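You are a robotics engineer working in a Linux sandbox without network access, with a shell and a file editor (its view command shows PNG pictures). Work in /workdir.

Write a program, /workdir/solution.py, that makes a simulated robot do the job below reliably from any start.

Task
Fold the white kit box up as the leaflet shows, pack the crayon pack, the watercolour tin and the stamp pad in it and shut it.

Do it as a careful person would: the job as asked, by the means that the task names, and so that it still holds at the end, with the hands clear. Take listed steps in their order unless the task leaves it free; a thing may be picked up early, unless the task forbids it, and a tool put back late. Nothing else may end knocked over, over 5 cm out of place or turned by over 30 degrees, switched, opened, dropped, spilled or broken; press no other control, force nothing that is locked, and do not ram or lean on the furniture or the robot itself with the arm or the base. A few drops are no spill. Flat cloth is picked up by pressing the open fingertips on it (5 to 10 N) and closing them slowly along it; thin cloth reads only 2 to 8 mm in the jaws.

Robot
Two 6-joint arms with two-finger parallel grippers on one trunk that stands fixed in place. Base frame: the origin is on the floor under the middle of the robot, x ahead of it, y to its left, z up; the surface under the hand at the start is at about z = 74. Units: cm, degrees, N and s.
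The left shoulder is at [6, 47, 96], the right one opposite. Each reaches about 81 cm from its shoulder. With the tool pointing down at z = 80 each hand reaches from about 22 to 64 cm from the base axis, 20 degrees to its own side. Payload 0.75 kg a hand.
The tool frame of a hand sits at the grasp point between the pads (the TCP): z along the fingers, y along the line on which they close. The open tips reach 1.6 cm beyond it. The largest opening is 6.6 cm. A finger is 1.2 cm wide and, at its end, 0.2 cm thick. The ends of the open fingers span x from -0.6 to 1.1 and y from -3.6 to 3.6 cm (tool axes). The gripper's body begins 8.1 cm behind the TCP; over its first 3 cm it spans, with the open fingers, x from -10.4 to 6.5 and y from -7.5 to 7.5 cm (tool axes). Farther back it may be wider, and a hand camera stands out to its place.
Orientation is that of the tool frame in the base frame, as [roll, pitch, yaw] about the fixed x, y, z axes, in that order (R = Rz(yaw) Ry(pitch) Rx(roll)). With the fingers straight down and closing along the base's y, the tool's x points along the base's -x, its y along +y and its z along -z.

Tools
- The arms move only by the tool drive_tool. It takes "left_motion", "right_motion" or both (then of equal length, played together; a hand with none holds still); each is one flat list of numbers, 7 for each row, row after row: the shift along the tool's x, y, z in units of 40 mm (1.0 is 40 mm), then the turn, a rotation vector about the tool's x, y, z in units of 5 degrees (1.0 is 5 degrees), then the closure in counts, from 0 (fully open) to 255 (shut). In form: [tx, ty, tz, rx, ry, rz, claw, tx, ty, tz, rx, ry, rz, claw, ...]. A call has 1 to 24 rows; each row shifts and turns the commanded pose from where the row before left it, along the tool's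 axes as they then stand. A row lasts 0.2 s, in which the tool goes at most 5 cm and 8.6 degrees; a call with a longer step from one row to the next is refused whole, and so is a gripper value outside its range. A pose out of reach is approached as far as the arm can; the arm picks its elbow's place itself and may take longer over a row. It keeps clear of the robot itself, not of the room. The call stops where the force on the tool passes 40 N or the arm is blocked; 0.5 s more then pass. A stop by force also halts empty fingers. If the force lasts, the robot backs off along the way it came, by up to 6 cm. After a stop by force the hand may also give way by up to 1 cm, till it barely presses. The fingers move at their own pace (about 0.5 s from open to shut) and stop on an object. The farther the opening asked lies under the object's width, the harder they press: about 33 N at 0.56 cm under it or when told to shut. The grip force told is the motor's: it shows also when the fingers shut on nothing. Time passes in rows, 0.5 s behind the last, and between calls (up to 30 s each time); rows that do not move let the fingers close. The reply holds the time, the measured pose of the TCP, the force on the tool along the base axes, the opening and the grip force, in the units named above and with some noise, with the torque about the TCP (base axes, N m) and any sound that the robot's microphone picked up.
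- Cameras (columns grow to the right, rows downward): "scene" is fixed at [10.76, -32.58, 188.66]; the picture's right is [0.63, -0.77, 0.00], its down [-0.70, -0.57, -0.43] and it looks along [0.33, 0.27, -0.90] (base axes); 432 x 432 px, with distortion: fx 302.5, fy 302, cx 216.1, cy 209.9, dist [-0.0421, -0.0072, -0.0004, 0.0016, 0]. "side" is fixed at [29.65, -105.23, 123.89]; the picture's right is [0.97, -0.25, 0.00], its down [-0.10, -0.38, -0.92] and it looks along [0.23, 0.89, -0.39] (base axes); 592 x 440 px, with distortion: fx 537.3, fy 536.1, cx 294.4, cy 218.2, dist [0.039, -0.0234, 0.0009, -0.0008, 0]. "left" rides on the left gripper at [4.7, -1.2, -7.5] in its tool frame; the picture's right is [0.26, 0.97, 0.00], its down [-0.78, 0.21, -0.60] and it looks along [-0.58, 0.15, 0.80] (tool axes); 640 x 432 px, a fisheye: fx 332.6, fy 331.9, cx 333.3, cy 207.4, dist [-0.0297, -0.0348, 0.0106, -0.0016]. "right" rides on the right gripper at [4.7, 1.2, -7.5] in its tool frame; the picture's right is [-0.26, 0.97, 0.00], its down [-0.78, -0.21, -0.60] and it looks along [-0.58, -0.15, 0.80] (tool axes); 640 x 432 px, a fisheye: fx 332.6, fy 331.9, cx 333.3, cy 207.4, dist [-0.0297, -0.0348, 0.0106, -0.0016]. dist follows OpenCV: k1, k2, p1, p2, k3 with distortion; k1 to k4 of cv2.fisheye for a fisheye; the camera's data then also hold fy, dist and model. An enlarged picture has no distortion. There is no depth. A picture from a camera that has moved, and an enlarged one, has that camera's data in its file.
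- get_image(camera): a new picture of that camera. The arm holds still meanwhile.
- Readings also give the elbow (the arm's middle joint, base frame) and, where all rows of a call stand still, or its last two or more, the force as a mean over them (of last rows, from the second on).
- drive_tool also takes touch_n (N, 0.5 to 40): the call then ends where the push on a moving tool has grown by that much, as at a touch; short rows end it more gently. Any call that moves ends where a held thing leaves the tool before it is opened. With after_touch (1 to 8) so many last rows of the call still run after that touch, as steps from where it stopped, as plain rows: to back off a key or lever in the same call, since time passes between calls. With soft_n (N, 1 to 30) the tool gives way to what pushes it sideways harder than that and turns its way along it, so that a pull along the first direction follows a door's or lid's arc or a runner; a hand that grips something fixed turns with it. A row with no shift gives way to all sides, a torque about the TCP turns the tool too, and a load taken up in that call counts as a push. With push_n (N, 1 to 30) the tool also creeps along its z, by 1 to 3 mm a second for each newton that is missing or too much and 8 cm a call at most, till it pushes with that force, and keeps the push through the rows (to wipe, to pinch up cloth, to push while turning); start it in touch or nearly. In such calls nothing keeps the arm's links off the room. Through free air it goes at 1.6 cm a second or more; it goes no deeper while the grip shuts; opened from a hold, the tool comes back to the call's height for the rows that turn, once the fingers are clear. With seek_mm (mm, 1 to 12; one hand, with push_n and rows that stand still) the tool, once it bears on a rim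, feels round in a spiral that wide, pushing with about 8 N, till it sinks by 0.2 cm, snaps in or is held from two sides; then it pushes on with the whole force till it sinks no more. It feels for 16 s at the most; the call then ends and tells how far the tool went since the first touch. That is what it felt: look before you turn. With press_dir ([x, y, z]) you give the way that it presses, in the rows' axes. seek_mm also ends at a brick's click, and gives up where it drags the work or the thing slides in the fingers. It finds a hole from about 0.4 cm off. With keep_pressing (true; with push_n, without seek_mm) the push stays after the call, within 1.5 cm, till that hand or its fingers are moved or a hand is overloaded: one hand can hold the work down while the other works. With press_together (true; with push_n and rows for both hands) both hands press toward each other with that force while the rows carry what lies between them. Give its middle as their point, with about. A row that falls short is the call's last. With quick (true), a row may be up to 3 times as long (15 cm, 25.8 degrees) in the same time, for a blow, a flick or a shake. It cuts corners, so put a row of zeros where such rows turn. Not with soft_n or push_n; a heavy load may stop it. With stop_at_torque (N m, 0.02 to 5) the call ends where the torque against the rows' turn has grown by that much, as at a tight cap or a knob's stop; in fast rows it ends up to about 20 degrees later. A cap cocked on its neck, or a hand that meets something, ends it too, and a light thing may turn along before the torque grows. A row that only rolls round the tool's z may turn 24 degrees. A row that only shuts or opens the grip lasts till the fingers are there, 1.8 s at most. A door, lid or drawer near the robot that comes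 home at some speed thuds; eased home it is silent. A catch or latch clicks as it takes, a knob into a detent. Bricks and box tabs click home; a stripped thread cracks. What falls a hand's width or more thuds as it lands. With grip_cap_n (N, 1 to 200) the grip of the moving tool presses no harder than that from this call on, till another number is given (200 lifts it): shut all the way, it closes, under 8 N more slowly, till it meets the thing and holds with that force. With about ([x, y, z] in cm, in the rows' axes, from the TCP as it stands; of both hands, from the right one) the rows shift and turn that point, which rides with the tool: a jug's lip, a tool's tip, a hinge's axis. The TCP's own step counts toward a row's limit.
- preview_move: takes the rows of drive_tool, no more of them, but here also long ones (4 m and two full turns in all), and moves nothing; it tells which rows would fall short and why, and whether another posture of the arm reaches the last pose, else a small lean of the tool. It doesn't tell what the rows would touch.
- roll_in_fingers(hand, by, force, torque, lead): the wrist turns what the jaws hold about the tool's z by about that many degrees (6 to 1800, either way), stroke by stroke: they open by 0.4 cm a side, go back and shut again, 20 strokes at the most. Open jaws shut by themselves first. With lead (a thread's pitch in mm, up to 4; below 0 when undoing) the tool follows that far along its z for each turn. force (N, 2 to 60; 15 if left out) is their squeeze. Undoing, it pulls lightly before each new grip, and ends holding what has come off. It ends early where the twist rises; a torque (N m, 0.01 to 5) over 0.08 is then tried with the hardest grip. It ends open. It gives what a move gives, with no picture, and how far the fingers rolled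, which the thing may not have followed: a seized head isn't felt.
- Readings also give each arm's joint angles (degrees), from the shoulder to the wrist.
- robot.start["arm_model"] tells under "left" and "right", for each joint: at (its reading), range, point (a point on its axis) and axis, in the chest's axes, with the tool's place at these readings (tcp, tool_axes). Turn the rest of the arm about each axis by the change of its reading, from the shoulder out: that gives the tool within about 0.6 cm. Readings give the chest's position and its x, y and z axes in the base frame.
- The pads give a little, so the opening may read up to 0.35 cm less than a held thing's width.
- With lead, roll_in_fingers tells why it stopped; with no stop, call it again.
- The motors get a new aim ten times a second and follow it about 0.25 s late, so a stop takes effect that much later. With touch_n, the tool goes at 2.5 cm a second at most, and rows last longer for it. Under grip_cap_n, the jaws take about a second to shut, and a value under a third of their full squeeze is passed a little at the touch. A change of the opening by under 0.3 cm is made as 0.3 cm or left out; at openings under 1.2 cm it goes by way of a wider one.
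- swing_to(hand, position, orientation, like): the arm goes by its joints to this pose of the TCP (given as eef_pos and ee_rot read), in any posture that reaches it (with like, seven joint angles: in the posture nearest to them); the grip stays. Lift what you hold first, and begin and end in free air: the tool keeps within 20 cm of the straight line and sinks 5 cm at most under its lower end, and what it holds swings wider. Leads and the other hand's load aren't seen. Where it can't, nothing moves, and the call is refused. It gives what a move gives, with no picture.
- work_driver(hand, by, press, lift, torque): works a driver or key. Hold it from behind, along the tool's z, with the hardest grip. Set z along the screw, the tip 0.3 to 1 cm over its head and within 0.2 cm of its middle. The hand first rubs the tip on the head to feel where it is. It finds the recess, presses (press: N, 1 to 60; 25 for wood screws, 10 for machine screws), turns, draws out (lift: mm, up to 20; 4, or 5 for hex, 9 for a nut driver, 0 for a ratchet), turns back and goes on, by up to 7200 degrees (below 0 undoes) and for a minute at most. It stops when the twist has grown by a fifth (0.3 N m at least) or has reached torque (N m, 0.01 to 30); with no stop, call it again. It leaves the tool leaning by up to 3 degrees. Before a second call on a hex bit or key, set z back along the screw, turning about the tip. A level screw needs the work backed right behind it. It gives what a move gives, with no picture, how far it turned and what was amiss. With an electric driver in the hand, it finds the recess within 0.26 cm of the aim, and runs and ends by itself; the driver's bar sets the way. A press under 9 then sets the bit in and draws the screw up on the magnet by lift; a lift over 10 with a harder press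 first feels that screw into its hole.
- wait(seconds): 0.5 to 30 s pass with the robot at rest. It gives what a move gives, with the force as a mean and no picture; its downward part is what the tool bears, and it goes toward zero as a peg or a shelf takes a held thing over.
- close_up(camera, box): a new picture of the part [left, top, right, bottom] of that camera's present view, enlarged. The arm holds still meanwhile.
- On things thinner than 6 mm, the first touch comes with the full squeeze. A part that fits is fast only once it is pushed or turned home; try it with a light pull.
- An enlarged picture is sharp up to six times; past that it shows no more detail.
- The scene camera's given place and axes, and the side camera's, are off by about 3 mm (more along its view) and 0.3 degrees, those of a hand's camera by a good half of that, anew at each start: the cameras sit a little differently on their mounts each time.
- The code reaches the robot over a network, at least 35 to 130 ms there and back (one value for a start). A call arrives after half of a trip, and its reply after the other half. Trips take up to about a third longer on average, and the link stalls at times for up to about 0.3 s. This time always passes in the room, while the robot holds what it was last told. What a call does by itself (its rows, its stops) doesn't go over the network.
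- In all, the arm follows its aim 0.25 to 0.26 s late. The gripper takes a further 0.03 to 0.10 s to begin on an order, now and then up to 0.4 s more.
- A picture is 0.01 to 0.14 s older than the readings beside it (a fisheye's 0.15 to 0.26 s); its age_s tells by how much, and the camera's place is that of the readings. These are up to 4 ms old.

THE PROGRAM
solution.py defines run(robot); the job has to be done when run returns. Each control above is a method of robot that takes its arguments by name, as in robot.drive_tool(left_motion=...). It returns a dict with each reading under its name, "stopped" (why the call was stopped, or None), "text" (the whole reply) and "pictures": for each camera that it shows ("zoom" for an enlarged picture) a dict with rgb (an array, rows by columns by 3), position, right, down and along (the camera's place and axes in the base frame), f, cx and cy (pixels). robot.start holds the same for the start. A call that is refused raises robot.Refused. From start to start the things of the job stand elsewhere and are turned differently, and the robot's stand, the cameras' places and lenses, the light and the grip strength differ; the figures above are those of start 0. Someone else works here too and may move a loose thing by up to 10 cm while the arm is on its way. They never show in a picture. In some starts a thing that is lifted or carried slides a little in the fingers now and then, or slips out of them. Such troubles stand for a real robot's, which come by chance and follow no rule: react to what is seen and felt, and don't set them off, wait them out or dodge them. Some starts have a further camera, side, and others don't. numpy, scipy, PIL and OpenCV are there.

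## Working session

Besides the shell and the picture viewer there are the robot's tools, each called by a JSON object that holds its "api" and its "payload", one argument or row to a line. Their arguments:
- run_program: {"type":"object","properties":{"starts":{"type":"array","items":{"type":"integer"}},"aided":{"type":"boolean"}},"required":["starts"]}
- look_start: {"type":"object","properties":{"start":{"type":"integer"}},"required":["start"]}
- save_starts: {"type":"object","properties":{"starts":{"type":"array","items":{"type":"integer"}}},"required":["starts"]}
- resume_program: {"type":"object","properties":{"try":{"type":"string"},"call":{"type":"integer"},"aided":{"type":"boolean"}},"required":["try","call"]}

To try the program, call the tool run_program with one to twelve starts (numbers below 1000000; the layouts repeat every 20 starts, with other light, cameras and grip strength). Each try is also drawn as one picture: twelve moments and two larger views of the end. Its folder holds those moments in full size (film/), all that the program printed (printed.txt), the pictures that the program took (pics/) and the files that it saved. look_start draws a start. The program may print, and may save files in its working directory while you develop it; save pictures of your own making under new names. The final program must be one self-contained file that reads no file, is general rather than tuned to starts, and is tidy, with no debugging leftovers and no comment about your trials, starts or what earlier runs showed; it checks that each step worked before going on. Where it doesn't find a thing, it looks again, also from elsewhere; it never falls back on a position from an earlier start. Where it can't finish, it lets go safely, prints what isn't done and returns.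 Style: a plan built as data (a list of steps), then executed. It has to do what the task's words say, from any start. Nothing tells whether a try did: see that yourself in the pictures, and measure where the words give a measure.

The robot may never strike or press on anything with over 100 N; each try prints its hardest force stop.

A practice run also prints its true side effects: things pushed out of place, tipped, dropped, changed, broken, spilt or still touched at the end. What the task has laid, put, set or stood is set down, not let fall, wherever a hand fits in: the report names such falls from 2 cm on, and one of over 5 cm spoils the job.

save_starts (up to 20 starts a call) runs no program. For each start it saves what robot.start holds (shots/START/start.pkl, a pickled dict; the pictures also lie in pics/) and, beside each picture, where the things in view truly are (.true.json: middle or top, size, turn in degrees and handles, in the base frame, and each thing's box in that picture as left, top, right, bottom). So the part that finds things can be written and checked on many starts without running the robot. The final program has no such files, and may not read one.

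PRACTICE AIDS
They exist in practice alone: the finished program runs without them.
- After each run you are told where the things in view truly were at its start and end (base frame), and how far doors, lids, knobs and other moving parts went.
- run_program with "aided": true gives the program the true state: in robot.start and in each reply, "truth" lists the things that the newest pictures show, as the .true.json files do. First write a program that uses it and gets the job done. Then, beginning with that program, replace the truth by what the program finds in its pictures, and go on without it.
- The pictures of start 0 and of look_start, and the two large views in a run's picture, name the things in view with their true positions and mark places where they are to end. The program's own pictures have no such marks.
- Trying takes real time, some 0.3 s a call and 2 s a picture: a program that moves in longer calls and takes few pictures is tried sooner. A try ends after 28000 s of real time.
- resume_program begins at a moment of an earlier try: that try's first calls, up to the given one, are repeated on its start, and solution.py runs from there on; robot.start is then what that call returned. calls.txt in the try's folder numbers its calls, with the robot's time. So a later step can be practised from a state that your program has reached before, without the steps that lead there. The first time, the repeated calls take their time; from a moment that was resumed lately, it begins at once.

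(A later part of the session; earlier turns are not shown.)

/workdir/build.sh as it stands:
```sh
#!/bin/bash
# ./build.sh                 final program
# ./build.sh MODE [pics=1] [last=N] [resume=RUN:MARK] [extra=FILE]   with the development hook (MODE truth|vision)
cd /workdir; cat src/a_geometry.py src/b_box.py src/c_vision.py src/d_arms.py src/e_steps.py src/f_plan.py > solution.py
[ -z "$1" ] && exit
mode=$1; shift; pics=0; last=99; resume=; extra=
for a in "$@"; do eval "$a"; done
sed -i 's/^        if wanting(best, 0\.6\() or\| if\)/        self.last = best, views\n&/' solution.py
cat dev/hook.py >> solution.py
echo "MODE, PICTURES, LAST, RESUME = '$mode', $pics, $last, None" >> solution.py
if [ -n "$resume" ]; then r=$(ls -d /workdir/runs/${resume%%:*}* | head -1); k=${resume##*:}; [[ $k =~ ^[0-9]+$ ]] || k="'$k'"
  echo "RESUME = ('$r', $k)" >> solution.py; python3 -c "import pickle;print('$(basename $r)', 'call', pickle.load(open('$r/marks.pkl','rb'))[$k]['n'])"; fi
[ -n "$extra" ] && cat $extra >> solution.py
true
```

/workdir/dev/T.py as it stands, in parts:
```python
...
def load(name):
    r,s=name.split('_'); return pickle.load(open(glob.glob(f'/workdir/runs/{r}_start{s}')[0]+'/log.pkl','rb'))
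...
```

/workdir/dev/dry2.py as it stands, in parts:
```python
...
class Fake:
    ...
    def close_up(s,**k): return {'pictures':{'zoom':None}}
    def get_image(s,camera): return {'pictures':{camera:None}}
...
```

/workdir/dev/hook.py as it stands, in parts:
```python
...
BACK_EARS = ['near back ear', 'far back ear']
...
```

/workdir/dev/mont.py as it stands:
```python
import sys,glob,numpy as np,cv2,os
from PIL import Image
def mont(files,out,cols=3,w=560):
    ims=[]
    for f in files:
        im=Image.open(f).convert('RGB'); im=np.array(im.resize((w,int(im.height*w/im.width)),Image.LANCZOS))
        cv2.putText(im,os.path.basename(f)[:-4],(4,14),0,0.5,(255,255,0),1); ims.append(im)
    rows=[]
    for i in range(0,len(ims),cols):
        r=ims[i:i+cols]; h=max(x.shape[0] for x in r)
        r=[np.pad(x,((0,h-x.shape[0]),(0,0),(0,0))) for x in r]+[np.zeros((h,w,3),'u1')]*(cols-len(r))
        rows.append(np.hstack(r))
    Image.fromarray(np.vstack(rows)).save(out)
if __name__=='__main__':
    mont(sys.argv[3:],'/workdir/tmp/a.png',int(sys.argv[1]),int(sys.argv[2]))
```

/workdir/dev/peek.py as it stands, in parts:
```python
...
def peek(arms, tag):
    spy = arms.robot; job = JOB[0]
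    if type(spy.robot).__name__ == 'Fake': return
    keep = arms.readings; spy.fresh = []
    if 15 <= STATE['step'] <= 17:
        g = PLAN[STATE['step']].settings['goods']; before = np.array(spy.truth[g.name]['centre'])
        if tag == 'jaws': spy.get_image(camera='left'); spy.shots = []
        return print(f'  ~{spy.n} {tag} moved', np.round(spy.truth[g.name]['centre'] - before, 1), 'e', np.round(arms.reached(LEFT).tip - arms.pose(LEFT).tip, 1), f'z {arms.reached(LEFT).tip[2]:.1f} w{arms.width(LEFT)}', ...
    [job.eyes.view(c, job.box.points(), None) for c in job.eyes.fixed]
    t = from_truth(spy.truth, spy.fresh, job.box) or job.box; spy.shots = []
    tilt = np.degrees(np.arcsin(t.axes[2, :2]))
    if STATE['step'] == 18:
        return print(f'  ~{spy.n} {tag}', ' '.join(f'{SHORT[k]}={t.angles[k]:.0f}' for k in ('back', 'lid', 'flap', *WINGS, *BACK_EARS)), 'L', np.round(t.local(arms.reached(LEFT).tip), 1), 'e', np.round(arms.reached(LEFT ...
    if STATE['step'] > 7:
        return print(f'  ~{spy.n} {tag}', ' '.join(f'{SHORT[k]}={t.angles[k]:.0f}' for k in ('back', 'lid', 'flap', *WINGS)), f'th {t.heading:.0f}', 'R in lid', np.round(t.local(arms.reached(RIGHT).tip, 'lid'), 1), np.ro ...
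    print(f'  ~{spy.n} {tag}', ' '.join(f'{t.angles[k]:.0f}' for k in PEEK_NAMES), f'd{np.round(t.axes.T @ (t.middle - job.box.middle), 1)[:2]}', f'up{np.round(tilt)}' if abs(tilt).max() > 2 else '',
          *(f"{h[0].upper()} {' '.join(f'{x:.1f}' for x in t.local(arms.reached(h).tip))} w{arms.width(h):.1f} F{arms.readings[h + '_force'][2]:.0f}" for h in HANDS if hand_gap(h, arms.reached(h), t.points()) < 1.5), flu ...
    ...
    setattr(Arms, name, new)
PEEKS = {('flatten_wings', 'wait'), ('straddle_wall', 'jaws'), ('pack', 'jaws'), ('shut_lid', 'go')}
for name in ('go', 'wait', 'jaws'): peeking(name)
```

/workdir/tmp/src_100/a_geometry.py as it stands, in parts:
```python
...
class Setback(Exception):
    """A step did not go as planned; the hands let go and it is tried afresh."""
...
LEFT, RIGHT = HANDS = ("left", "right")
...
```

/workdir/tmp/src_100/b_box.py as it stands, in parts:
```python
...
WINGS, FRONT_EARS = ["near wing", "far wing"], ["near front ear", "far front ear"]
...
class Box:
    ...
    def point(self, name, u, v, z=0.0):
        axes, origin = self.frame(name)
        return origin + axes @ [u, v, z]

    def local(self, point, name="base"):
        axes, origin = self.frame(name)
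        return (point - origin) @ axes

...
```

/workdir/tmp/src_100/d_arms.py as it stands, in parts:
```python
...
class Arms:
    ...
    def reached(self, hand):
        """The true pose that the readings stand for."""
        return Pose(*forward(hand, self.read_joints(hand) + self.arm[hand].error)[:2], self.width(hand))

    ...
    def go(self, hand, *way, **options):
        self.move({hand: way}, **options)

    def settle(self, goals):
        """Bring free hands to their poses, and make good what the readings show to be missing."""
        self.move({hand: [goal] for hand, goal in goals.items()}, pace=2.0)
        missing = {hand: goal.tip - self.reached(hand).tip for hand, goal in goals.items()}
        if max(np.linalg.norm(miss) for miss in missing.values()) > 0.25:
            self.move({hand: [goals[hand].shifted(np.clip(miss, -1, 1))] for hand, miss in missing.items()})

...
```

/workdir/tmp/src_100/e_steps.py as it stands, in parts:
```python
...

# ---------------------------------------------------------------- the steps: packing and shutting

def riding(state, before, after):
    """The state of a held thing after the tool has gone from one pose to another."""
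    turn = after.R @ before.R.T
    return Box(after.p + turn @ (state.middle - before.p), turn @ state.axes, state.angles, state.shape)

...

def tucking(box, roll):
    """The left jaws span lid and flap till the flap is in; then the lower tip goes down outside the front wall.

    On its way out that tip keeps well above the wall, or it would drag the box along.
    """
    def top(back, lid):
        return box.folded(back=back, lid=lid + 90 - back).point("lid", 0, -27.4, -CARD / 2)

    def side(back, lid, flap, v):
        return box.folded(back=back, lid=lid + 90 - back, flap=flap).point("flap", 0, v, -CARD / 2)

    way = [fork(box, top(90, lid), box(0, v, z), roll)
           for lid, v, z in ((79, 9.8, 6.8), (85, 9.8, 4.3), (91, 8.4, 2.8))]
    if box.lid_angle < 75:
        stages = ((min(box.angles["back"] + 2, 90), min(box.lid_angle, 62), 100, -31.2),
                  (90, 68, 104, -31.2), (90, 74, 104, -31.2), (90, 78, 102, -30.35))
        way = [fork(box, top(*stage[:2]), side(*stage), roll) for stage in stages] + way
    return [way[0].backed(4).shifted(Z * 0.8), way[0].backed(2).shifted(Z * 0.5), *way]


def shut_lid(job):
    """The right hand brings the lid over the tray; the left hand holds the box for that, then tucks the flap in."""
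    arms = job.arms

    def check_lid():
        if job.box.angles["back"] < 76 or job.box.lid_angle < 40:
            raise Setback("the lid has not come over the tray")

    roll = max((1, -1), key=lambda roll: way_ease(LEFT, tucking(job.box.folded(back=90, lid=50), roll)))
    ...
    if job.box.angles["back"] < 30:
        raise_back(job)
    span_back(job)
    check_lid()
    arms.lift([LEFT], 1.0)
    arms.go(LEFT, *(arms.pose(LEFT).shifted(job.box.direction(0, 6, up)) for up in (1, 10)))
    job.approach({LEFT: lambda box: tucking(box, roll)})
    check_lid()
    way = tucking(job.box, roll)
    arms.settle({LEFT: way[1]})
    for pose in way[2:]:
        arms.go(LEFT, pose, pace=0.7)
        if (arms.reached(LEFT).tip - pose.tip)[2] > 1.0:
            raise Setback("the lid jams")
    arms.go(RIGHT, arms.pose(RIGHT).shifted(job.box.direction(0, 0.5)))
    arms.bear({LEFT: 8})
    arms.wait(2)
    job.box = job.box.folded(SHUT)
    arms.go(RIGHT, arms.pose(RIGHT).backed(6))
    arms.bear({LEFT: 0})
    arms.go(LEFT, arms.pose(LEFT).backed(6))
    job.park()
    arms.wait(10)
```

{"api": "run_program", "payload": {
  "starts": [48],
  "aided": true
}}

```text
start 48: the program ran to its end; ended at 1043 s after 755 calls; force stops 0; side effects: none; picture: runs/101_start48/film.png
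truly, at the start (base frame, cm): white kit box middle [39.3, -1.2, 74.1], turned -168.0 degrees; crayon pack middle [38.9, 32.7, 75.4], turned -89.0 degrees; white kit box inside top [39.3, -1.4, 74.3], turned -168.0 degrees; watercolour tin middle [48.1, 32.4, 75.4], turned -94.0 degrees; stamp pad middle [57.3, 32.1, 75.5], turned -88.0 degrees; white kit box right side middle [27.5, -3.7, 74.1], turned to 0.0 degrees (shut 90.0, open 0.0); white kit box right front ear middle [25.3, 6.9, 74.1], turned to -0.0 degrees (shut 90.0, open 0.0); white kit box front wall middle [37.1, 9.4, 74.1], turned to -0.0 degrees (shut 90.0, open 0.0); white kit box wall top middle [36.5, 12.3, 74.1], turned to -0.0 degrees (shut 90.0, open 0.0); white kit box right back ear middle [29.7, -14.2, 74.1], turned to 0.0 degrees (shut 90.0, open 0.0); goods board middle [48.1, 32.4, 74.3], turned -92.0 degrees; white kit box inner wall middle [35.8, 15.2, 74.1], turned to -0.0 degrees (shut 90.0, open 0.0); white kit box back wall middle [41.5, -11.8, 74.1], turned to -0.0 degrees (shut 90.0, open 0.0); white kit box left side middle [51.1, 1.3, 74.1], turned to 0.0 degrees (shut 90.0, open 0.0); white kit box left front ear middle [48.9, 11.8, 74.1], turned to -0.0 degrees (shut 90.0, open 0.0); white kit box right lid wing middle [32.9, -24.5, 74.1], turned to 0.0 degrees (shut 90.0, open 0.0)
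truly, at the end (base frame, cm): white kit box middle [39.2, 2.5, 74.1], turned -178.0 degrees; crayon pack middle [35.6, 2.9, 75.1], turned -89.0 degrees; white kit box inside top [39.2, 2.4, 74.3], turned -178.0 degrees; watercolour tin middle [42.5, 2.9, 75.1], turned -88.0 degrees; stamp pad middle [39.2, 2.7, 76.9], turned -89.0 degrees; white kit box wall top middle [38.9, 10.4, 79.5], turned to 78.4 degrees (shut 90.0, open 0.0); white kit box right front ear middle [32.5, 10.2, 76.8], turned to 89.6 degrees (shut 90.0, open 0.0); white kit box front wall middle [38.9, 10.7, 76.8], turned to 89.6 degrees (shut 90.0, open 0.0); white kit box inner wall middle [38.9, 10.0, 77.0], turned to 100.7 degrees (shut 90.0, open 0.0); goods board middle [48.1, 32.4, 74.3], turned -92.0 degrees; white kit box lid flap middle [39.0, 9.6, 76.7], turned to 85.6 degrees (shut 90.0, open 0.0); white kit box left front ear middle [45.4, 10.6, 76.8], turned to 89.6 degrees (shut 90.0, open 0.0); white kit box right side middle [29.7, 2.3, 76.8], turned to 89.7 degrees (shut 90.0, open 0.0); white kit box lid middle [39.2, 1.8, 79.2], turned to 94.2 degrees (shut 90.0, open 0.0); white kit box right lid wing middle [30.6, 1.9, 77.2], turned to 101.3 degrees (shut 90.0, open 0.0); white kit box left lid wing middle [47.8, 2.3, 77.1], turned to 99.1 degrees (shut 90.0, open 0.0)
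truly, parts that move: white kit box right side turns from 90 (shut) to 0 (open) degrees: 0 at the start, 0 to 135.6 on the way, 89.7 at the end; white kit box right front ear turns from 90 (shut) to 0 (open) degrees: -0 at the start, -1.6 to 146.2 on the way, 89.6 at the end; white kit box front wall turns from 90 (shut) to 0 (open) degrees: -0 at the start, -1 to 92 on the way, 89.6 at the end; white kit box wall top turns from 90 (shut) to 0 (open) degrees: -0 at the start, -2.3 to 80.4 on the way, 78.4 at the end; white kit box right back ear turns from 90 (shut) to 0 (open) degrees: 0 at the start, -1.6 to 157.7 on the way, 90.2 at the end; white kit box inner wall turns from 90 (shut) to 0 (open) degrees: -0 at the start, -0 to 134.2 on the way, 100.7 at the end; white kit box back wall turns from 90 (shut) to 0 (open) degrees: -0 at the start, -1.4 to 89.5 on the way, 87.8 at the end; white kit box left side turns from 90 (shut) to 0 (open) degrees: 0 at the start, -0.9 to 137 on the way, 89.6 at the end
```

```bash
cd /workdir
grep -A30 "== shut the lid" runs/101_start48/out.txt | cut -c1-260 | head -14
cat > solution.py <<'E'
import json
import cv2
import numpy as np


def run(robot):
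    s = robot.start
    print({k: s[k] for k in s if k.endswith(('_pos', '_rot', '_force', '_width'))})
    T = {}
    for name, call in (('scene', lambda: robot.close_up(camera='scene', box=[160, 180, 280, 300])), ('side', lambda: robot.get_image(camera='side')),
                       ('left', lambda: robot.get_image(camera='left')), ('right', lambda: robot.get_image(camera='right'))):
        r = call()
        cv2.imwrite(f'j_{name}.png', next(iter(r['pictures'].values()))['rgb'][..., ::-1])
        T.update({t['name']: t for t in r.get('truth') or []})
    print({n.replace('white kit box ', ''): t['now'] for n, t in T.items() if 'now' in t})
    json.dump(T, open('truth.json', 'w'))
E
```

```text
== shut the lid
[701] 951s approach: [39.1  2.5 74.1] th 2 up [0. 0.] 
[709] 960s approach: [39.1  2.4 74.1] th 2 up [ 0. -0.] back=23 lid=8 | L [-0.2  7.8  5.5] e[ 0.1  0.1 -0.1] F[ 3 -3 21] w0.0
[716] 979s raise_back: [39.1  2.4 74.1] th 2 up [-0.  0.] back=38 lid=20 NBE=93 NW=101 FBE=86 FW=99 | L [-0.1  7.9  5.5] e[ 0.1  0.1 -0.1] F[ 1  0 20] w0.0
[720] 981s approach: [39.1  2.4 74.1] th 2 up [0. 0.]  | L [-0.2  7.9  5.5] e[ 0.1  0.1 -0.1] F[ 1 -2 20] w0.0
[725] 987s span_back: [39.1  2.4 74.2] th 2 up [ 0. -0.] back=89 lid=49 FBE=94 | L [0.4 8.1 6. ] e[ 0.1  0.1 -0.1] F[ 0 -1 20] w0.0 | R [ 0.3 -6.4  6. ] e[0.3 0.1 0. ] F[ 0 -2 -3] w6.59 ## off [-0.2  0.  -0. ] 0d FBE-7
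[731] 995s approach: [39.1  2.4 74.1] th 2 up [ 0. -0.]  | R [ 0.4 -6.2  6.2] e[0.4 0.2 0.3] F[ 0 -2 -3] w6.59 ## off [-0.2 -0.   0. ] 0d FBE-7
[755] 1042s carry_out: [39.1  2.6 74.1] th 2 up [0. 0.] lid=94 flap=86 FBE=86
== mark 19 call 755 t 1042
END [39.   2.4 74.1] th 2 up [-0. -0.] front=90 top=80 inner=100 back=87 lid=95 flap=86 near=90 NFE=90 NBE=94 NW=102 far=89 FFE=90 FBE=86 FW=100 real 1449
```

{"api": "resume_program", "payload": {
  "try": "100_start48",
  "call": 737,
  "aided": true
}}

```text
start 48: the program ran to its end; ended at 1010 s after 4 calls; force stops 0; side effects: kit box back is still touched; kit box lid is still touched; kit box flap is still touched; picture: runs/102_start48/film.png
truly, at the start (base frame, cm): white kit box middle [39.3, -1.2, 74.1], turned -168.0 degrees; crayon pack middle [38.9, 32.7, 75.4], turned -89.0 degrees; white kit box inside top [39.3, -1.4, 74.3], turned -168.0 degrees; watercolour tin middle [48.1, 32.4, 75.4], turned -94.0 degrees; stamp pad middle [57.3, 32.1, 75.5], turned -88.0 degrees; white kit box right side middle [27.5, -3.7, 74.1], turned to 0.0 degrees (shut 90.0, open 0.0); white kit box right front ear middle [25.3, 6.9, 74.1], turned to -0.0 degrees (shut 90.0, open 0.0); white kit box front wall middle [37.1, 9.4, 74.1], turned to -0.0 degrees (shut 90.0, open 0.0); white kit box wall top middle [36.5, 12.3, 74.1], turned to -0.0 degrees (shut 90.0, open 0.0); white kit box right back ear middle [29.7, -14.2, 74.1], turned to 0.0 degrees (shut 90.0, open 0.0); goods board middle [48.1, 32.4, 74.3], turned -92.0 degrees; white kit box inner wall middle [35.8, 15.2, 74.1], turned to -0.0 degrees (shut 90.0, open 0.0); white kit box back wall middle [41.5, -11.8, 74.1], turned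 to -0.0 degrees (shut 90.0, open 0.0); white kit box left side middle [51.1, 1.3, 74.1], turned to 0.0 degrees (shut 90.0, open 0.0); white kit box left front ear middle [48.9, 11.8, 74.1], turned to -0.0 degrees (shut 90.0, open 0.0); white kit box right lid wing middle [32.9, -24.5, 74.1], turned to 0.0 degrees (shut 90.0, open 0.0)
truly, at the end (base frame, cm): white kit box middle [39.0, 2.1, 74.1], turned -178.0 degrees; white kit box lid flap middle [38.8, 8.9, 81.8], turned to 89.2 degrees (shut 90.0, open 0.0); white kit box wall top middle [38.8, 9.9, 79.5], turned to 80.3 degrees (shut 90.0, open 0.0); white kit box back wall middle [39.3, -6.3, 76.8], turned to 86.0 degrees (shut 90.0, open 0.0); white kit box lid middle [39.1, 0.9, 81.7], turned to 76.8 degrees (shut 90.0, open 0.0); white kit box inner wall middle [38.8, 9.6, 77.0], turned to 98.9 degrees (shut 90.0, open 0.0); white kit box front wall middle [38.8, 10.3, 76.8], turned to 89.5 degrees (shut 90.0, open 0.0); white kit box right back ear middle [32.8, -5.9, 76.8], turned to 89.4 degrees (shut 90.0, open 0.0); white kit box right front ear middle [32.3, 9.7, 76.8], turned to 89.6 degrees (shut 90.0, open 0.0); white kit box left lid wing middle [47.6, 2.0, 79.9], turned to 101.5 degrees (shut 90.0, open 0.0); white kit box right lid wing middle [30.5, 1.6, 79.9], turned to 101.0 degrees (shut 90.0, open 0.0); white kit box left side middle [48.4, 2.3, 76.8], turned to 90.4 degrees (shut 90.0, open 0.0); white kit box right side middle [29.6, 1.8, 76.8], turned to 89.6 degrees (shut 90.0, open 0.0); goods board middle [48.1, 32.4, 74.3], turned -92.0 degrees; washing tub middle [78.2, 0.5, 78.2], turned -90.0 degrees; painting shirt middle [78.5, 1.4, 77.6], its own corners (two of the hem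, then the upper outer ends) [[70.6, 0.9, 74.5], [77.8, 1.8, 74.5], [83.4, -8.4, 74.5], [73.0, 9.1, 74.5]], the middle of its top edge [86.9, -0.9, 74.9], 21% lying open
truly, parts that move: white kit box right side turns from 90 (shut) to 0 (open) degrees: 0 at the start, 0 to 136 on the way, 89.6 at the end; white kit box right front ear turns from 90 (shut) to 0 (open) degrees: -0 at the start, -2.1 to 145.6 on the way, 89.6 at the end; white kit box front wall turns from 90 (shut) to 0 (open) degrees: -0 at the start, -1.3 to 90.7 on the way, 89.5 at the end; white kit box wall top turns from 90 (shut) to 0 (open) degrees: -0 at the start, -2.7 to 81.8 on the way, 80.3 at the end; white kit box right back ear turns from 90 (shut) to 0 (open) degrees: 0 at the start, -2.1 to 157.4 on the way, 89.4 at the end; white kit box inner wall turns from 90 (shut) to 0 (open) degrees: -0 at the start, -0 to 133.9 on the way, 98.9 at the end; white kit box back wall turns from 90 (shut) to 0 (open) degrees: -0 at the start, -1.4 to 87.4 on the way, 86 at the end; white kit box left side turns from 90 (shut) to 0 (open) degrees: 0 at the start, 0 to 137.4 on the way, 90.4 at the end
{'left_eef_pos': [39.41, 9.22, 84.16], 'left_ee_rot': [-135.1, 2.3, -178.6], 'left_force': [-3.3, 3.1, 4.1], 'left_width': 2.14, 'left_finger_force': 2.1, 'right_eef_pos': [39.18, -5.27, 81.67], 'right_ee_rot': [133.1, 3.7, -173.8], 'right_force': [1.3, -0.3, -3.8], 'right_width': 6.59, 'right_finger_force': 0.8}
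{'lid flap': 89.2, 'wall top': 80.3, 'back wall': 86.0, 'lid': 76.8, 'inner wall': 98.9, 'front wall': 89.5, 'left back ear': 89.4, 'right back ear': 89.4, 'left front ear': 89.6, 'right front ear': 89.6, 'left lid wing': 101.5, 'right lid wing': 101.0}
```

```bash
cd /workdir; p=runs/102_start48; python3 dev/mont.py 2 800 $p/j_scene.png $p/j_side.png $p/j_left.png $p/j_right.png
```

```text
(no output)
```

View /workdir/tmp/a.png

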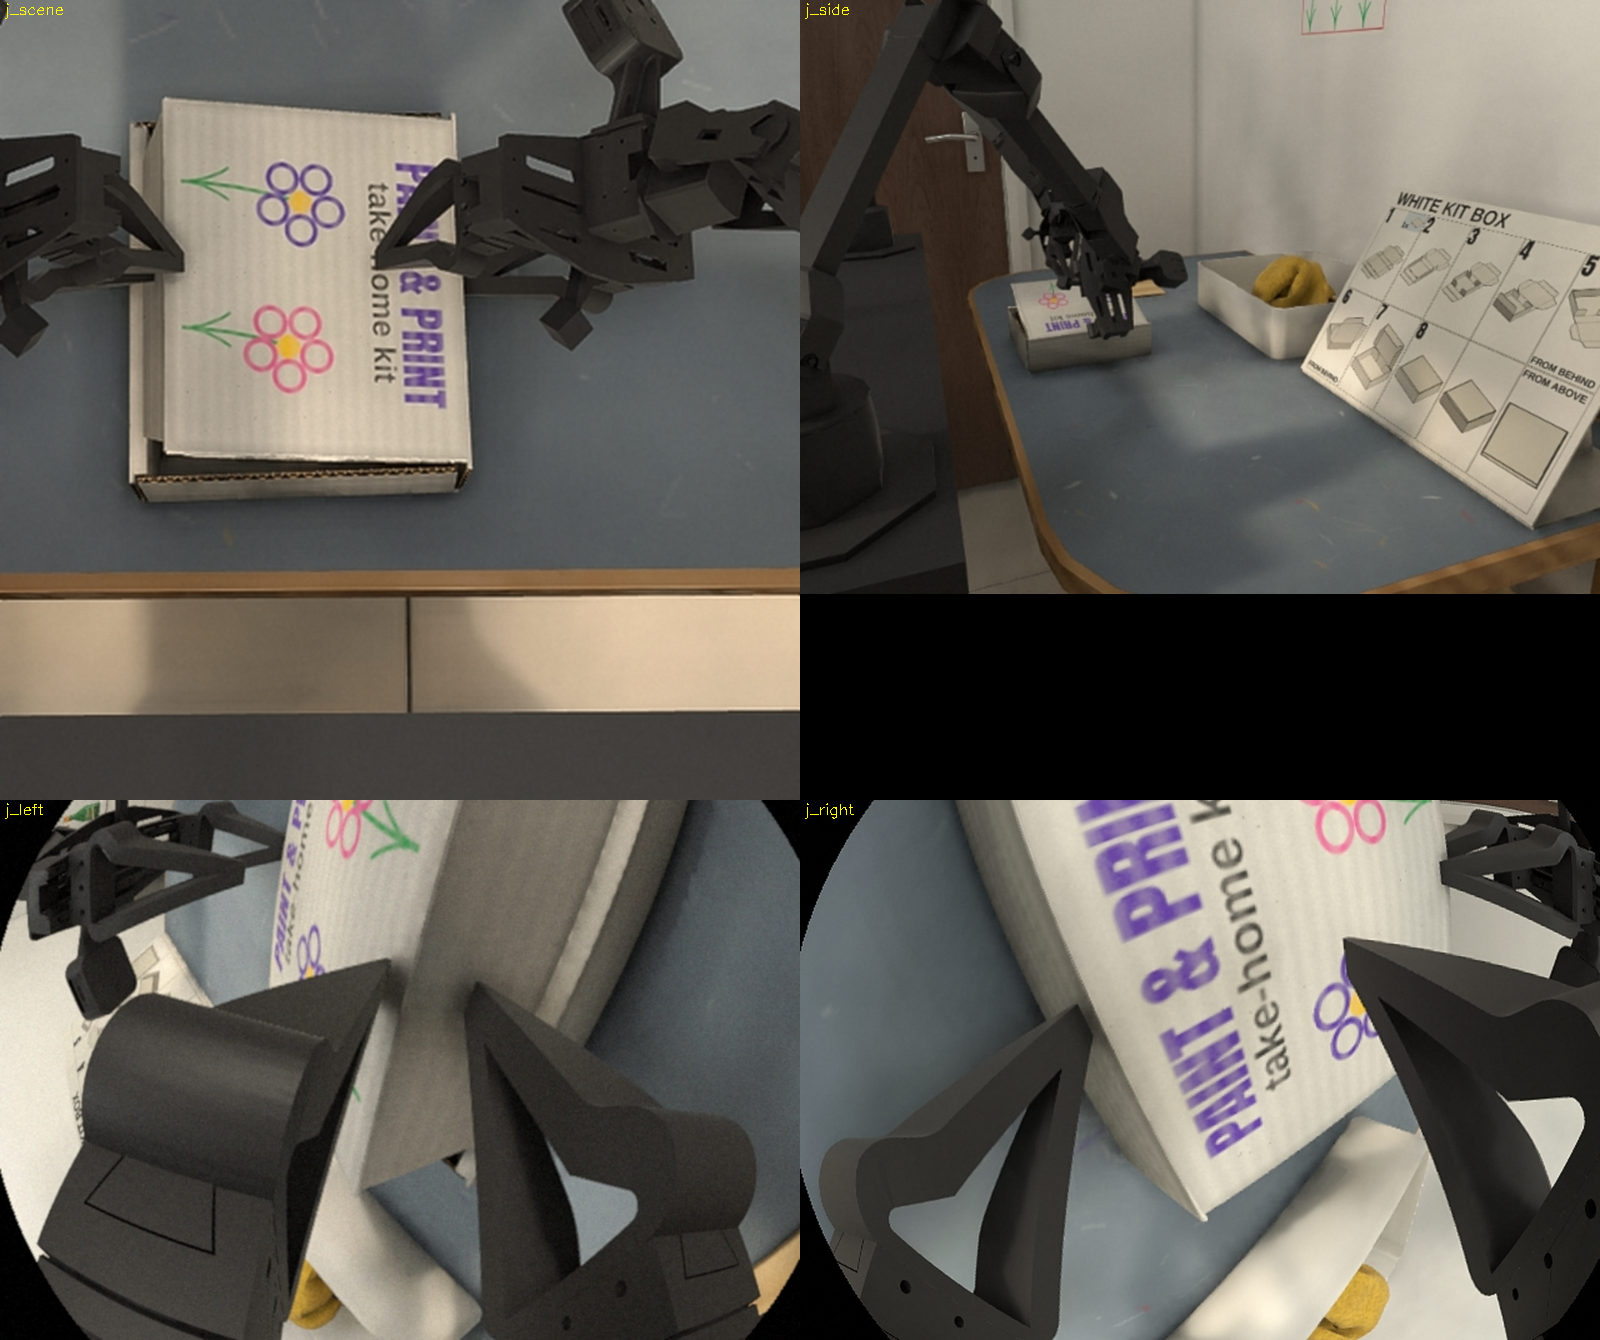

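```bash
cd /workdir
python3 - <<'E'
def sub(f,a,b,n=1):
    f='src/'+f+'.py'; s=open(f).read(); assert s.count(a)==n,(f,a,s.count(a)); open(f,'w').write(s.replace(a,b))
S='e_steps'
sub(S,'''def tucking(box, roll):''','''def tucking(box, roll, bend=FLAP_BENDS[0]):''')
sub(S,'''# ---------------------------------------------------------------- the steps: packing and shutting

''','''# ---------------------------------------------------------------- the steps: packing and shutting

FLAP_BENDS = (112, 120, 128)  # how far the flap is bent in to pass the front wall, in the order of trying


''')
sub(S,'''                  (90, 68, 104, -31.2), (90, 74, 104, -31.2), (90, 78, 102, -30.35))''',
'''                  (90, 67, bend, -31.2), (90, 74, bend, -31.2), (90, 78, bend - 6, -30.35))''')
sub(S,'''def shut_lid(job):''','''def tuck_flap(job, roll):
    """Lead the lid down; if the flap lands on the front wall, go back up and bend it in farther."""
    arms = job.arms
    arms.settle({LEFT: tucking(job.box, roll)[1]})
    for bend in FLAP_BENDS:
        way = tucking(job.box, roll, bend)[2:]
        for index, pose in enumerate(way):
            arms.go(LEFT, pose, pace=0.7)
            if (arms.reached(LEFT).tip - pose.tip)[2] > 1.0:
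                arms.go(LEFT, *way[index::-1], pace=0.7)
                break
        else:
            return
    raise Setback("the lid jams")


def shut_lid(job):''')
sub(S,'''    way = tucking(job.box, roll)
    arms.settle({LEFT: way[1]})
    for pose in way[2:]:
        arms.go(LEFT, pose, pace=0.7)
        if (arms.reached(LEFT).tip - pose.tip)[2] > 1.0:
            raise Setback("the lid jams")
''','''    tuck_flap(job, roll)
''')
s=open('dev/peek.py').read()
s=s.replace("PEEKS = {('flatten_wings', 'wait'), ('straddle_wall', 'jaws'), ('pack', 'jaws'), ('shut_lid', 'go')}","PEEKS = {('tuck_flap', 'go')}")
s=s.replace("""('back', 'lid', 'flap', *WINGS, *BACK_EARS)), 'L',""","""('back', 'lid', 'flap')), 'edge', np.round(t.local(t.point('flap', 0, -33.42))[1:], 1), 'L',""")
open('dev/peek.py','w').write(s)
open('tmp/jam.py','w').write(s+"\nFLAP_BENDS = (88, 112, 120)\n")
E
./build.sh vision && python3 dev/dry2.py 4 2>&1 | tail -5; ./build.sh vision resume=101_start48:18 extra=tmp/jam.py
```

```text
   -> [38.5  2.  74.1] th 2 up [0. 0.] front=90 top=82 inner=97 back=14 lid=8 flap=67 near=89 NFE=90 NBE=92 NW=100 far=89 FFE=90 FBE=92 FW=100 880
== shut the lid
   -> [38.5  2.  74.1] th 2 up [0. 0.] front=90 top=82 inner=97 back=87 lid=95 flap=86 near=89 NFE=90 NBE=92 NW=100 far=89 FFE=90 FBE=92 FW=100 960
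END [38.5  2.  74.1] th 2 up [0. 0.] front=90 top=82 inner=97 back=87 lid=95 flap=86 near=89 NFE=90 NBE=92 NW=100 far=89 FFE=90 FBE=92 FW=100 real 9

101_start48 call 697
```

{"api": "resume_program", "payload": {
  "try": "101_start48",
  "call": 697,
  "aided": true
}}

```text
start 48: the program ran to its end; ended at 1073 s after 98 calls; force stops 0; side effects: none; picture: runs/103_start48/film.png
truly, at the start (base frame, cm): white kit box middle [39.3, -1.2, 74.1], turned -168.0 degrees; crayon pack middle [38.9, 32.7, 75.4], turned -89.0 degrees; white kit box inside top [39.3, -1.4, 74.3], turned -168.0 degrees; watercolour tin middle [48.1, 32.4, 75.4], turned -94.0 degrees; stamp pad middle [57.3, 32.1, 75.5], turned -88.0 degrees; white kit box right side middle [27.5, -3.7, 74.1], turned to 0.0 degrees (shut 90.0, open 0.0); white kit box right front ear middle [25.3, 6.9, 74.1], turned to -0.0 degrees (shut 90.0, open 0.0); white kit box front wall middle [37.1, 9.4, 74.1], turned to -0.0 degrees (shut 90.0, open 0.0); white kit box wall top middle [36.5, 12.3, 74.1], turned to -0.0 degrees (shut 90.0, open 0.0); white kit box right back ear middle [29.7, -14.2, 74.1], turned to 0.0 degrees (shut 90.0, open 0.0); goods board middle [48.1, 32.4, 74.3], turned -92.0 degrees; white kit box inner wall middle [35.8, 15.2, 74.1], turned to -0.0 degrees (shut 90.0, open 0.0); white kit box back wall middle [41.5, -11.8, 74.1], turned to -0.0 degrees (shut 90.0, open 0.0); white kit box left side middle [51.1, 1.3, 74.1], turned to 0.0 degrees (shut 90.0, open 0.0); white kit box left front ear middle [48.9, 11.8, 74.1], turned to -0.0 degrees (shut 90.0, open 0.0); white kit box right lid wing middle [32.9, -24.5, 74.1], turned to 0.0 degrees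 (shut 90.0, open 0.0)
truly, at the end (base frame, cm): white kit box middle [39.5, 2.6, 74.1], turned -179.0 degrees; crayon pack middle [35.9, 3.0, 75.1], turned -89.0 degrees; white kit box inside top [39.5, 2.4, 74.3], turned -179.0 degrees; watercolour tin middle [42.9, 2.9, 75.1], turned -88.0 degrees; stamp pad middle [39.6, 2.6, 76.9], turned -89.0 degrees; white kit box wall top middle [39.3, 10.4, 79.5], turned to 78.0 degrees (shut 90.0, open 0.0); white kit box right front ear middle [32.8, 10.3, 76.8], turned to 89.6 degrees (shut 90.0, open 0.0); white kit box front wall middle [39.3, 10.8, 76.8], turned to 89.6 degrees (shut 90.0, open 0.0); white kit box inner wall middle [39.3, 10.1, 77.0], turned to 101.1 degrees (shut 90.0, open 0.0); goods board middle [48.1, 32.4, 74.3], turned -92.0 degrees; white kit box lid flap middle [39.3, 9.6, 76.6], turned to 85.6 degrees (shut 90.0, open 0.0); white kit box left front ear middle [45.8, 10.6, 76.8], turned to 89.6 degrees (shut 90.0, open 0.0); white kit box right side middle [30.1, 2.4, 76.8], turned to 89.7 degrees (shut 90.0, open 0.0); white kit box lid middle [39.5, 1.9, 79.1], turned to 94.3 degrees (shut 90.0, open 0.0); white kit box right lid wing middle [30.9, 2.0, 77.1], turned to 99.4 degrees (shut 90.0, open 0.0); white kit box left lid wing middle [48.1, 2.4, 77.1], turned to 98.9 degrees (shut 90.0, open 0.0)
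truly, parts that move: white kit box right side turns from 90 (shut) to 0 (open) degrees: 0 at the start, 0 to 135.6 on the way, 89.7 at the end; white kit box right front ear turns from 90 (shut) to 0 (open) degrees: -0 at the start, -1.6 to 146.2 on the way, 89.6 at the end; white kit box front wall turns from 90 (shut) to 0 (open) degrees: -0 at the start, -1 to 92 on the way, 89.6 at the end; white kit box wall top turns from 90 (shut) to 0 (open) degrees: -0 at the start, -2.3 to 80.4 on the way, 78 at the end; white kit box right back ear turns from 90 (shut) to 0 (open) degrees: 0 at the start, -1.6 to 157.7 on the way, 90.3 at the end; white kit box inner wall turns from 90 (shut) to 0 (open) degrees: -0 at the start, -0 to 134.2 on the way, 101.1 at the end; white kit box back wall turns from 90 (shut) to 0 (open) degrees: -0 at the start, -1.4 to 91.3 on the way, 88.2 at the end; white kit box left side turns from 90 (shut) to 0 (open) degrees: 0 at the start, -0.9 to 137 on the way, 89.7 at the end
```

```bash
cd /workdir; cut -c1-200 runs/103_start48/out.txt
```

```text
== mark 18 call 697 t 0
== shut the lid
[701] 951s approach: [39.1  2.5 74.1] th 2 up [0. 0.] front=90 top=78 inner=101 back=20 lid=3 flap=57 near=89 NFE=90 NBE=92 NW=103 far=89 FFE=90 FBE=92 FW=101
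[709] 960s approach: [39.1  2.4 74.1] th 2 up [0. 0.] back=23 lid=9 | L [-0.2  8.   5.4] e[ 0.1  0.2 -0. ] F[ 0  0 21] w0.0
[716] 979s raise_back: [39.1  2.4 74.1] th 2 up [-0.  0.] back=36 lid=20 NW=100 FBE=89 FW=99 | L [-0.2  8.   5.4] e[ 0.1  0.2 -0. ] F[ 0  1 21] w0.0
[720] 981s approach: [39.1  2.4 74.1] th 2 up [-0.  0.] NBE=93 FBE=87 | L [-0.2  8.   5.4] e[ 0.1  0.2 -0. ] F[ 0  1 21] w0.0
[725] 987s span_back: [39.1  2.3 74.1] th 2 up [-0.  0.] back=89 lid=50 FBE=94 | L [-0.1  8.   5.5] e[ 0.1  0.2 -0. ] F[ 0  1 22] w0.0 | R [ 0.3 -6.4  5.9] e[0.3 0.  0. ] F[ 1 -2 -4] w6.59 ## off [-0.
[731] 995s approach: [39.1  2.3 74.1] th 2 up [-0. -0.]  | R [ 0.4 -6.3  6.3] e[0.4 0.2 0.3] F[ 1  0 -3] w6.59 ## off [-0.2  0.   0. ] 0d FBE-7
  ~737 go back=87 lid=53 flap=89 edge [ 6.3 11.6] L [-0.1  3.6 14.1] e [0.1 0.2 0. ] [1. 1. 6.]
  ~740 go back=87 lid=71 flap=80 edge [8.2 7. ] L [-0.1  5.8 10.1] e [ 0.1 -0.1  0.1] [ 1. -1.  4.]
  ~743 go back=87 lid=78 flap=78 edge [8.5 5.2] L [-0.   6.3  8.3] e [ 0.2 -0.   0. ] [-0. -0.  5.]
  ~746 go back=88 lid=82 flap=68 edge [9.2 4.2] L [-0.   6.5  7.6] e [ 0.1  0.  -0.1] [-5.  5.  2.]
  ~749 go back=90 lid=81 flap=64 edge [9.6 4.1] L [-0.1  7.7  7.3] e [ 0.   0.  -0.2] [-6.  6.  1.]
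  ~752 go back=90 lid=85 flap=48 edge [10.5  3.4] L [-0.1  7.6  5.6] e [ 0.1 -0.2  0.1] [-0. -1.  8.]
  ~755 go back=91 lid=83 flap=58 edge [10.   3.2] L [-0.1  7.8  5.8] e [0.8 0.  1.8] [-7. 12. 24.]
  ~759 go back=83 lid=59 flap=87 edge [ 6.2 11.2] L [-0.3  3.3 13.9] e [ 0.2  0.2 -0.1] [-8.  9.  0.]
  ~762 go back=83 lid=59 flap=87 edge [ 6.2 11.2] L [-0.3  3.3 13.9] e [ 0.2  0.2 -0.1] [-7.  8.  1.]
  ~765 go back=86 lid=73 flap=101 edge [6.5 6.3] L [-0.4  5.4  9.8] e [ 0.2  0.1 -0.1] [0. 1. 4.]
  ~768 go back=86 lid=79 flap=100 edge [6.7 4.5] L [-0.2  5.9  8.1] e [ 0.3  0.1 -0.1] [2. 1. 4.]
  ~771 go back=87 lid=82 flap=93 edge [7.2 3.8] L [-0.3  6.1  7.8] e [ 0.3 -0.   0.2] [-0.  2. -4.]
  ~774 go back=87 lid=83 flap=93 edge [7.2 3.4] L [-0.5  7.5  7.5] e [ 0.1 -0.1  0. ] [-7.  6.  2.]
  ~777 go back=87 lid=88 flap=90 edge [7.2 1.8] L [-0.4  7.6  5.5] e [ 0.2 -0.1  0. ] [ 1. -2.  4.]
  ~780 go back=88 lid=94 flap=86 edge [7.1 0.2] L [-0.3  7.1  4. ] e [0.3 0.1 0. ] [ 1. -0.  5.]
[795] 1073s carry_out: [39.5  2.6 74.1] th 1 up [-0.  0.] back=87 lid=94 flap=86 FBE=87
== mark 19 call 795 t 1073
END [39.3  2.5 74.1] th 1 up [-0. -0.] front=90 top=80 inner=100 back=87 lid=95 flap=86 near=90 NFE=90 NBE=93 NW=99 far=89 FFE=90 FBE=87 FW=99 real 249
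```

```bash
cd /workdir; sed -i 's/^FLAP_BENDS = (112, 120, 128)/FLAP_BENDS = (115, 123, 130)/' src/e_steps.py; ./build.sh
python3 - <<'E'
import glob,json,os,numpy as np
for s in (46,49):
    fs=sorted(glob.glob(f'/workdir/runs/100_start{s}/pics/*_left.json'),key=lambda f:int(os.path.basename(f).split('_')[0]))
    out=[]
    for f in fs:
        j=json.load(open(f)); p=j.get('position')
        if int(os.path.basename(f).split('_')[0])>600 and p and p[1]>25 and p[2]<100: out.append((os.path.basename(f)[:-10],np.round(p).astype(int).tolist()))
    print(s,out)
E
```

```text
46 [('667', [31, 48, 90]), ('672', [31, 42, 86]), ('705', [42, 47, 90]), ('710', [41, 41, 86]), ('713', [41, 41, 86]), ('732', [37, 50, 90]), ('736', [35, 43, 85]), ('769', [50, 46, 89]), ('773', [50, 40, 86])]
49 [('679', [39, 43, 90]), ('683', [39, 37, 86]), ('718', [49, 43, 89]), ('722', [48, 37, 85]), ('725', [48, 37, 85]), ('744', [41, 43, 90]), ('748', [41, 37, 85]), ('781', [57, 43, 89]), ('786', [57, 37, 85])]
```

```bash
cd /workdir; p=runs/100_start46/pics; q=runs/100_start49/pics; python3 dev/mont.py 4 400 $p/705_left.png $p/710_left.png $q/718_left.png $q/722_left.png
```

```text
(no output)
```

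View /workdir/tmp/a.png

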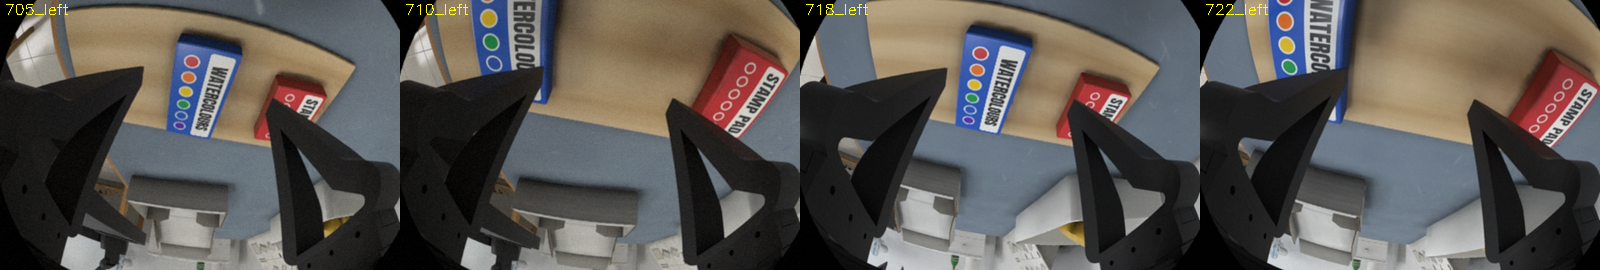

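```bash
cd /workdir; ./build.sh; grep -c "development hook\|self.last" solution.py; cp solution.py tmp/solution_104.py
```

```text
0
```

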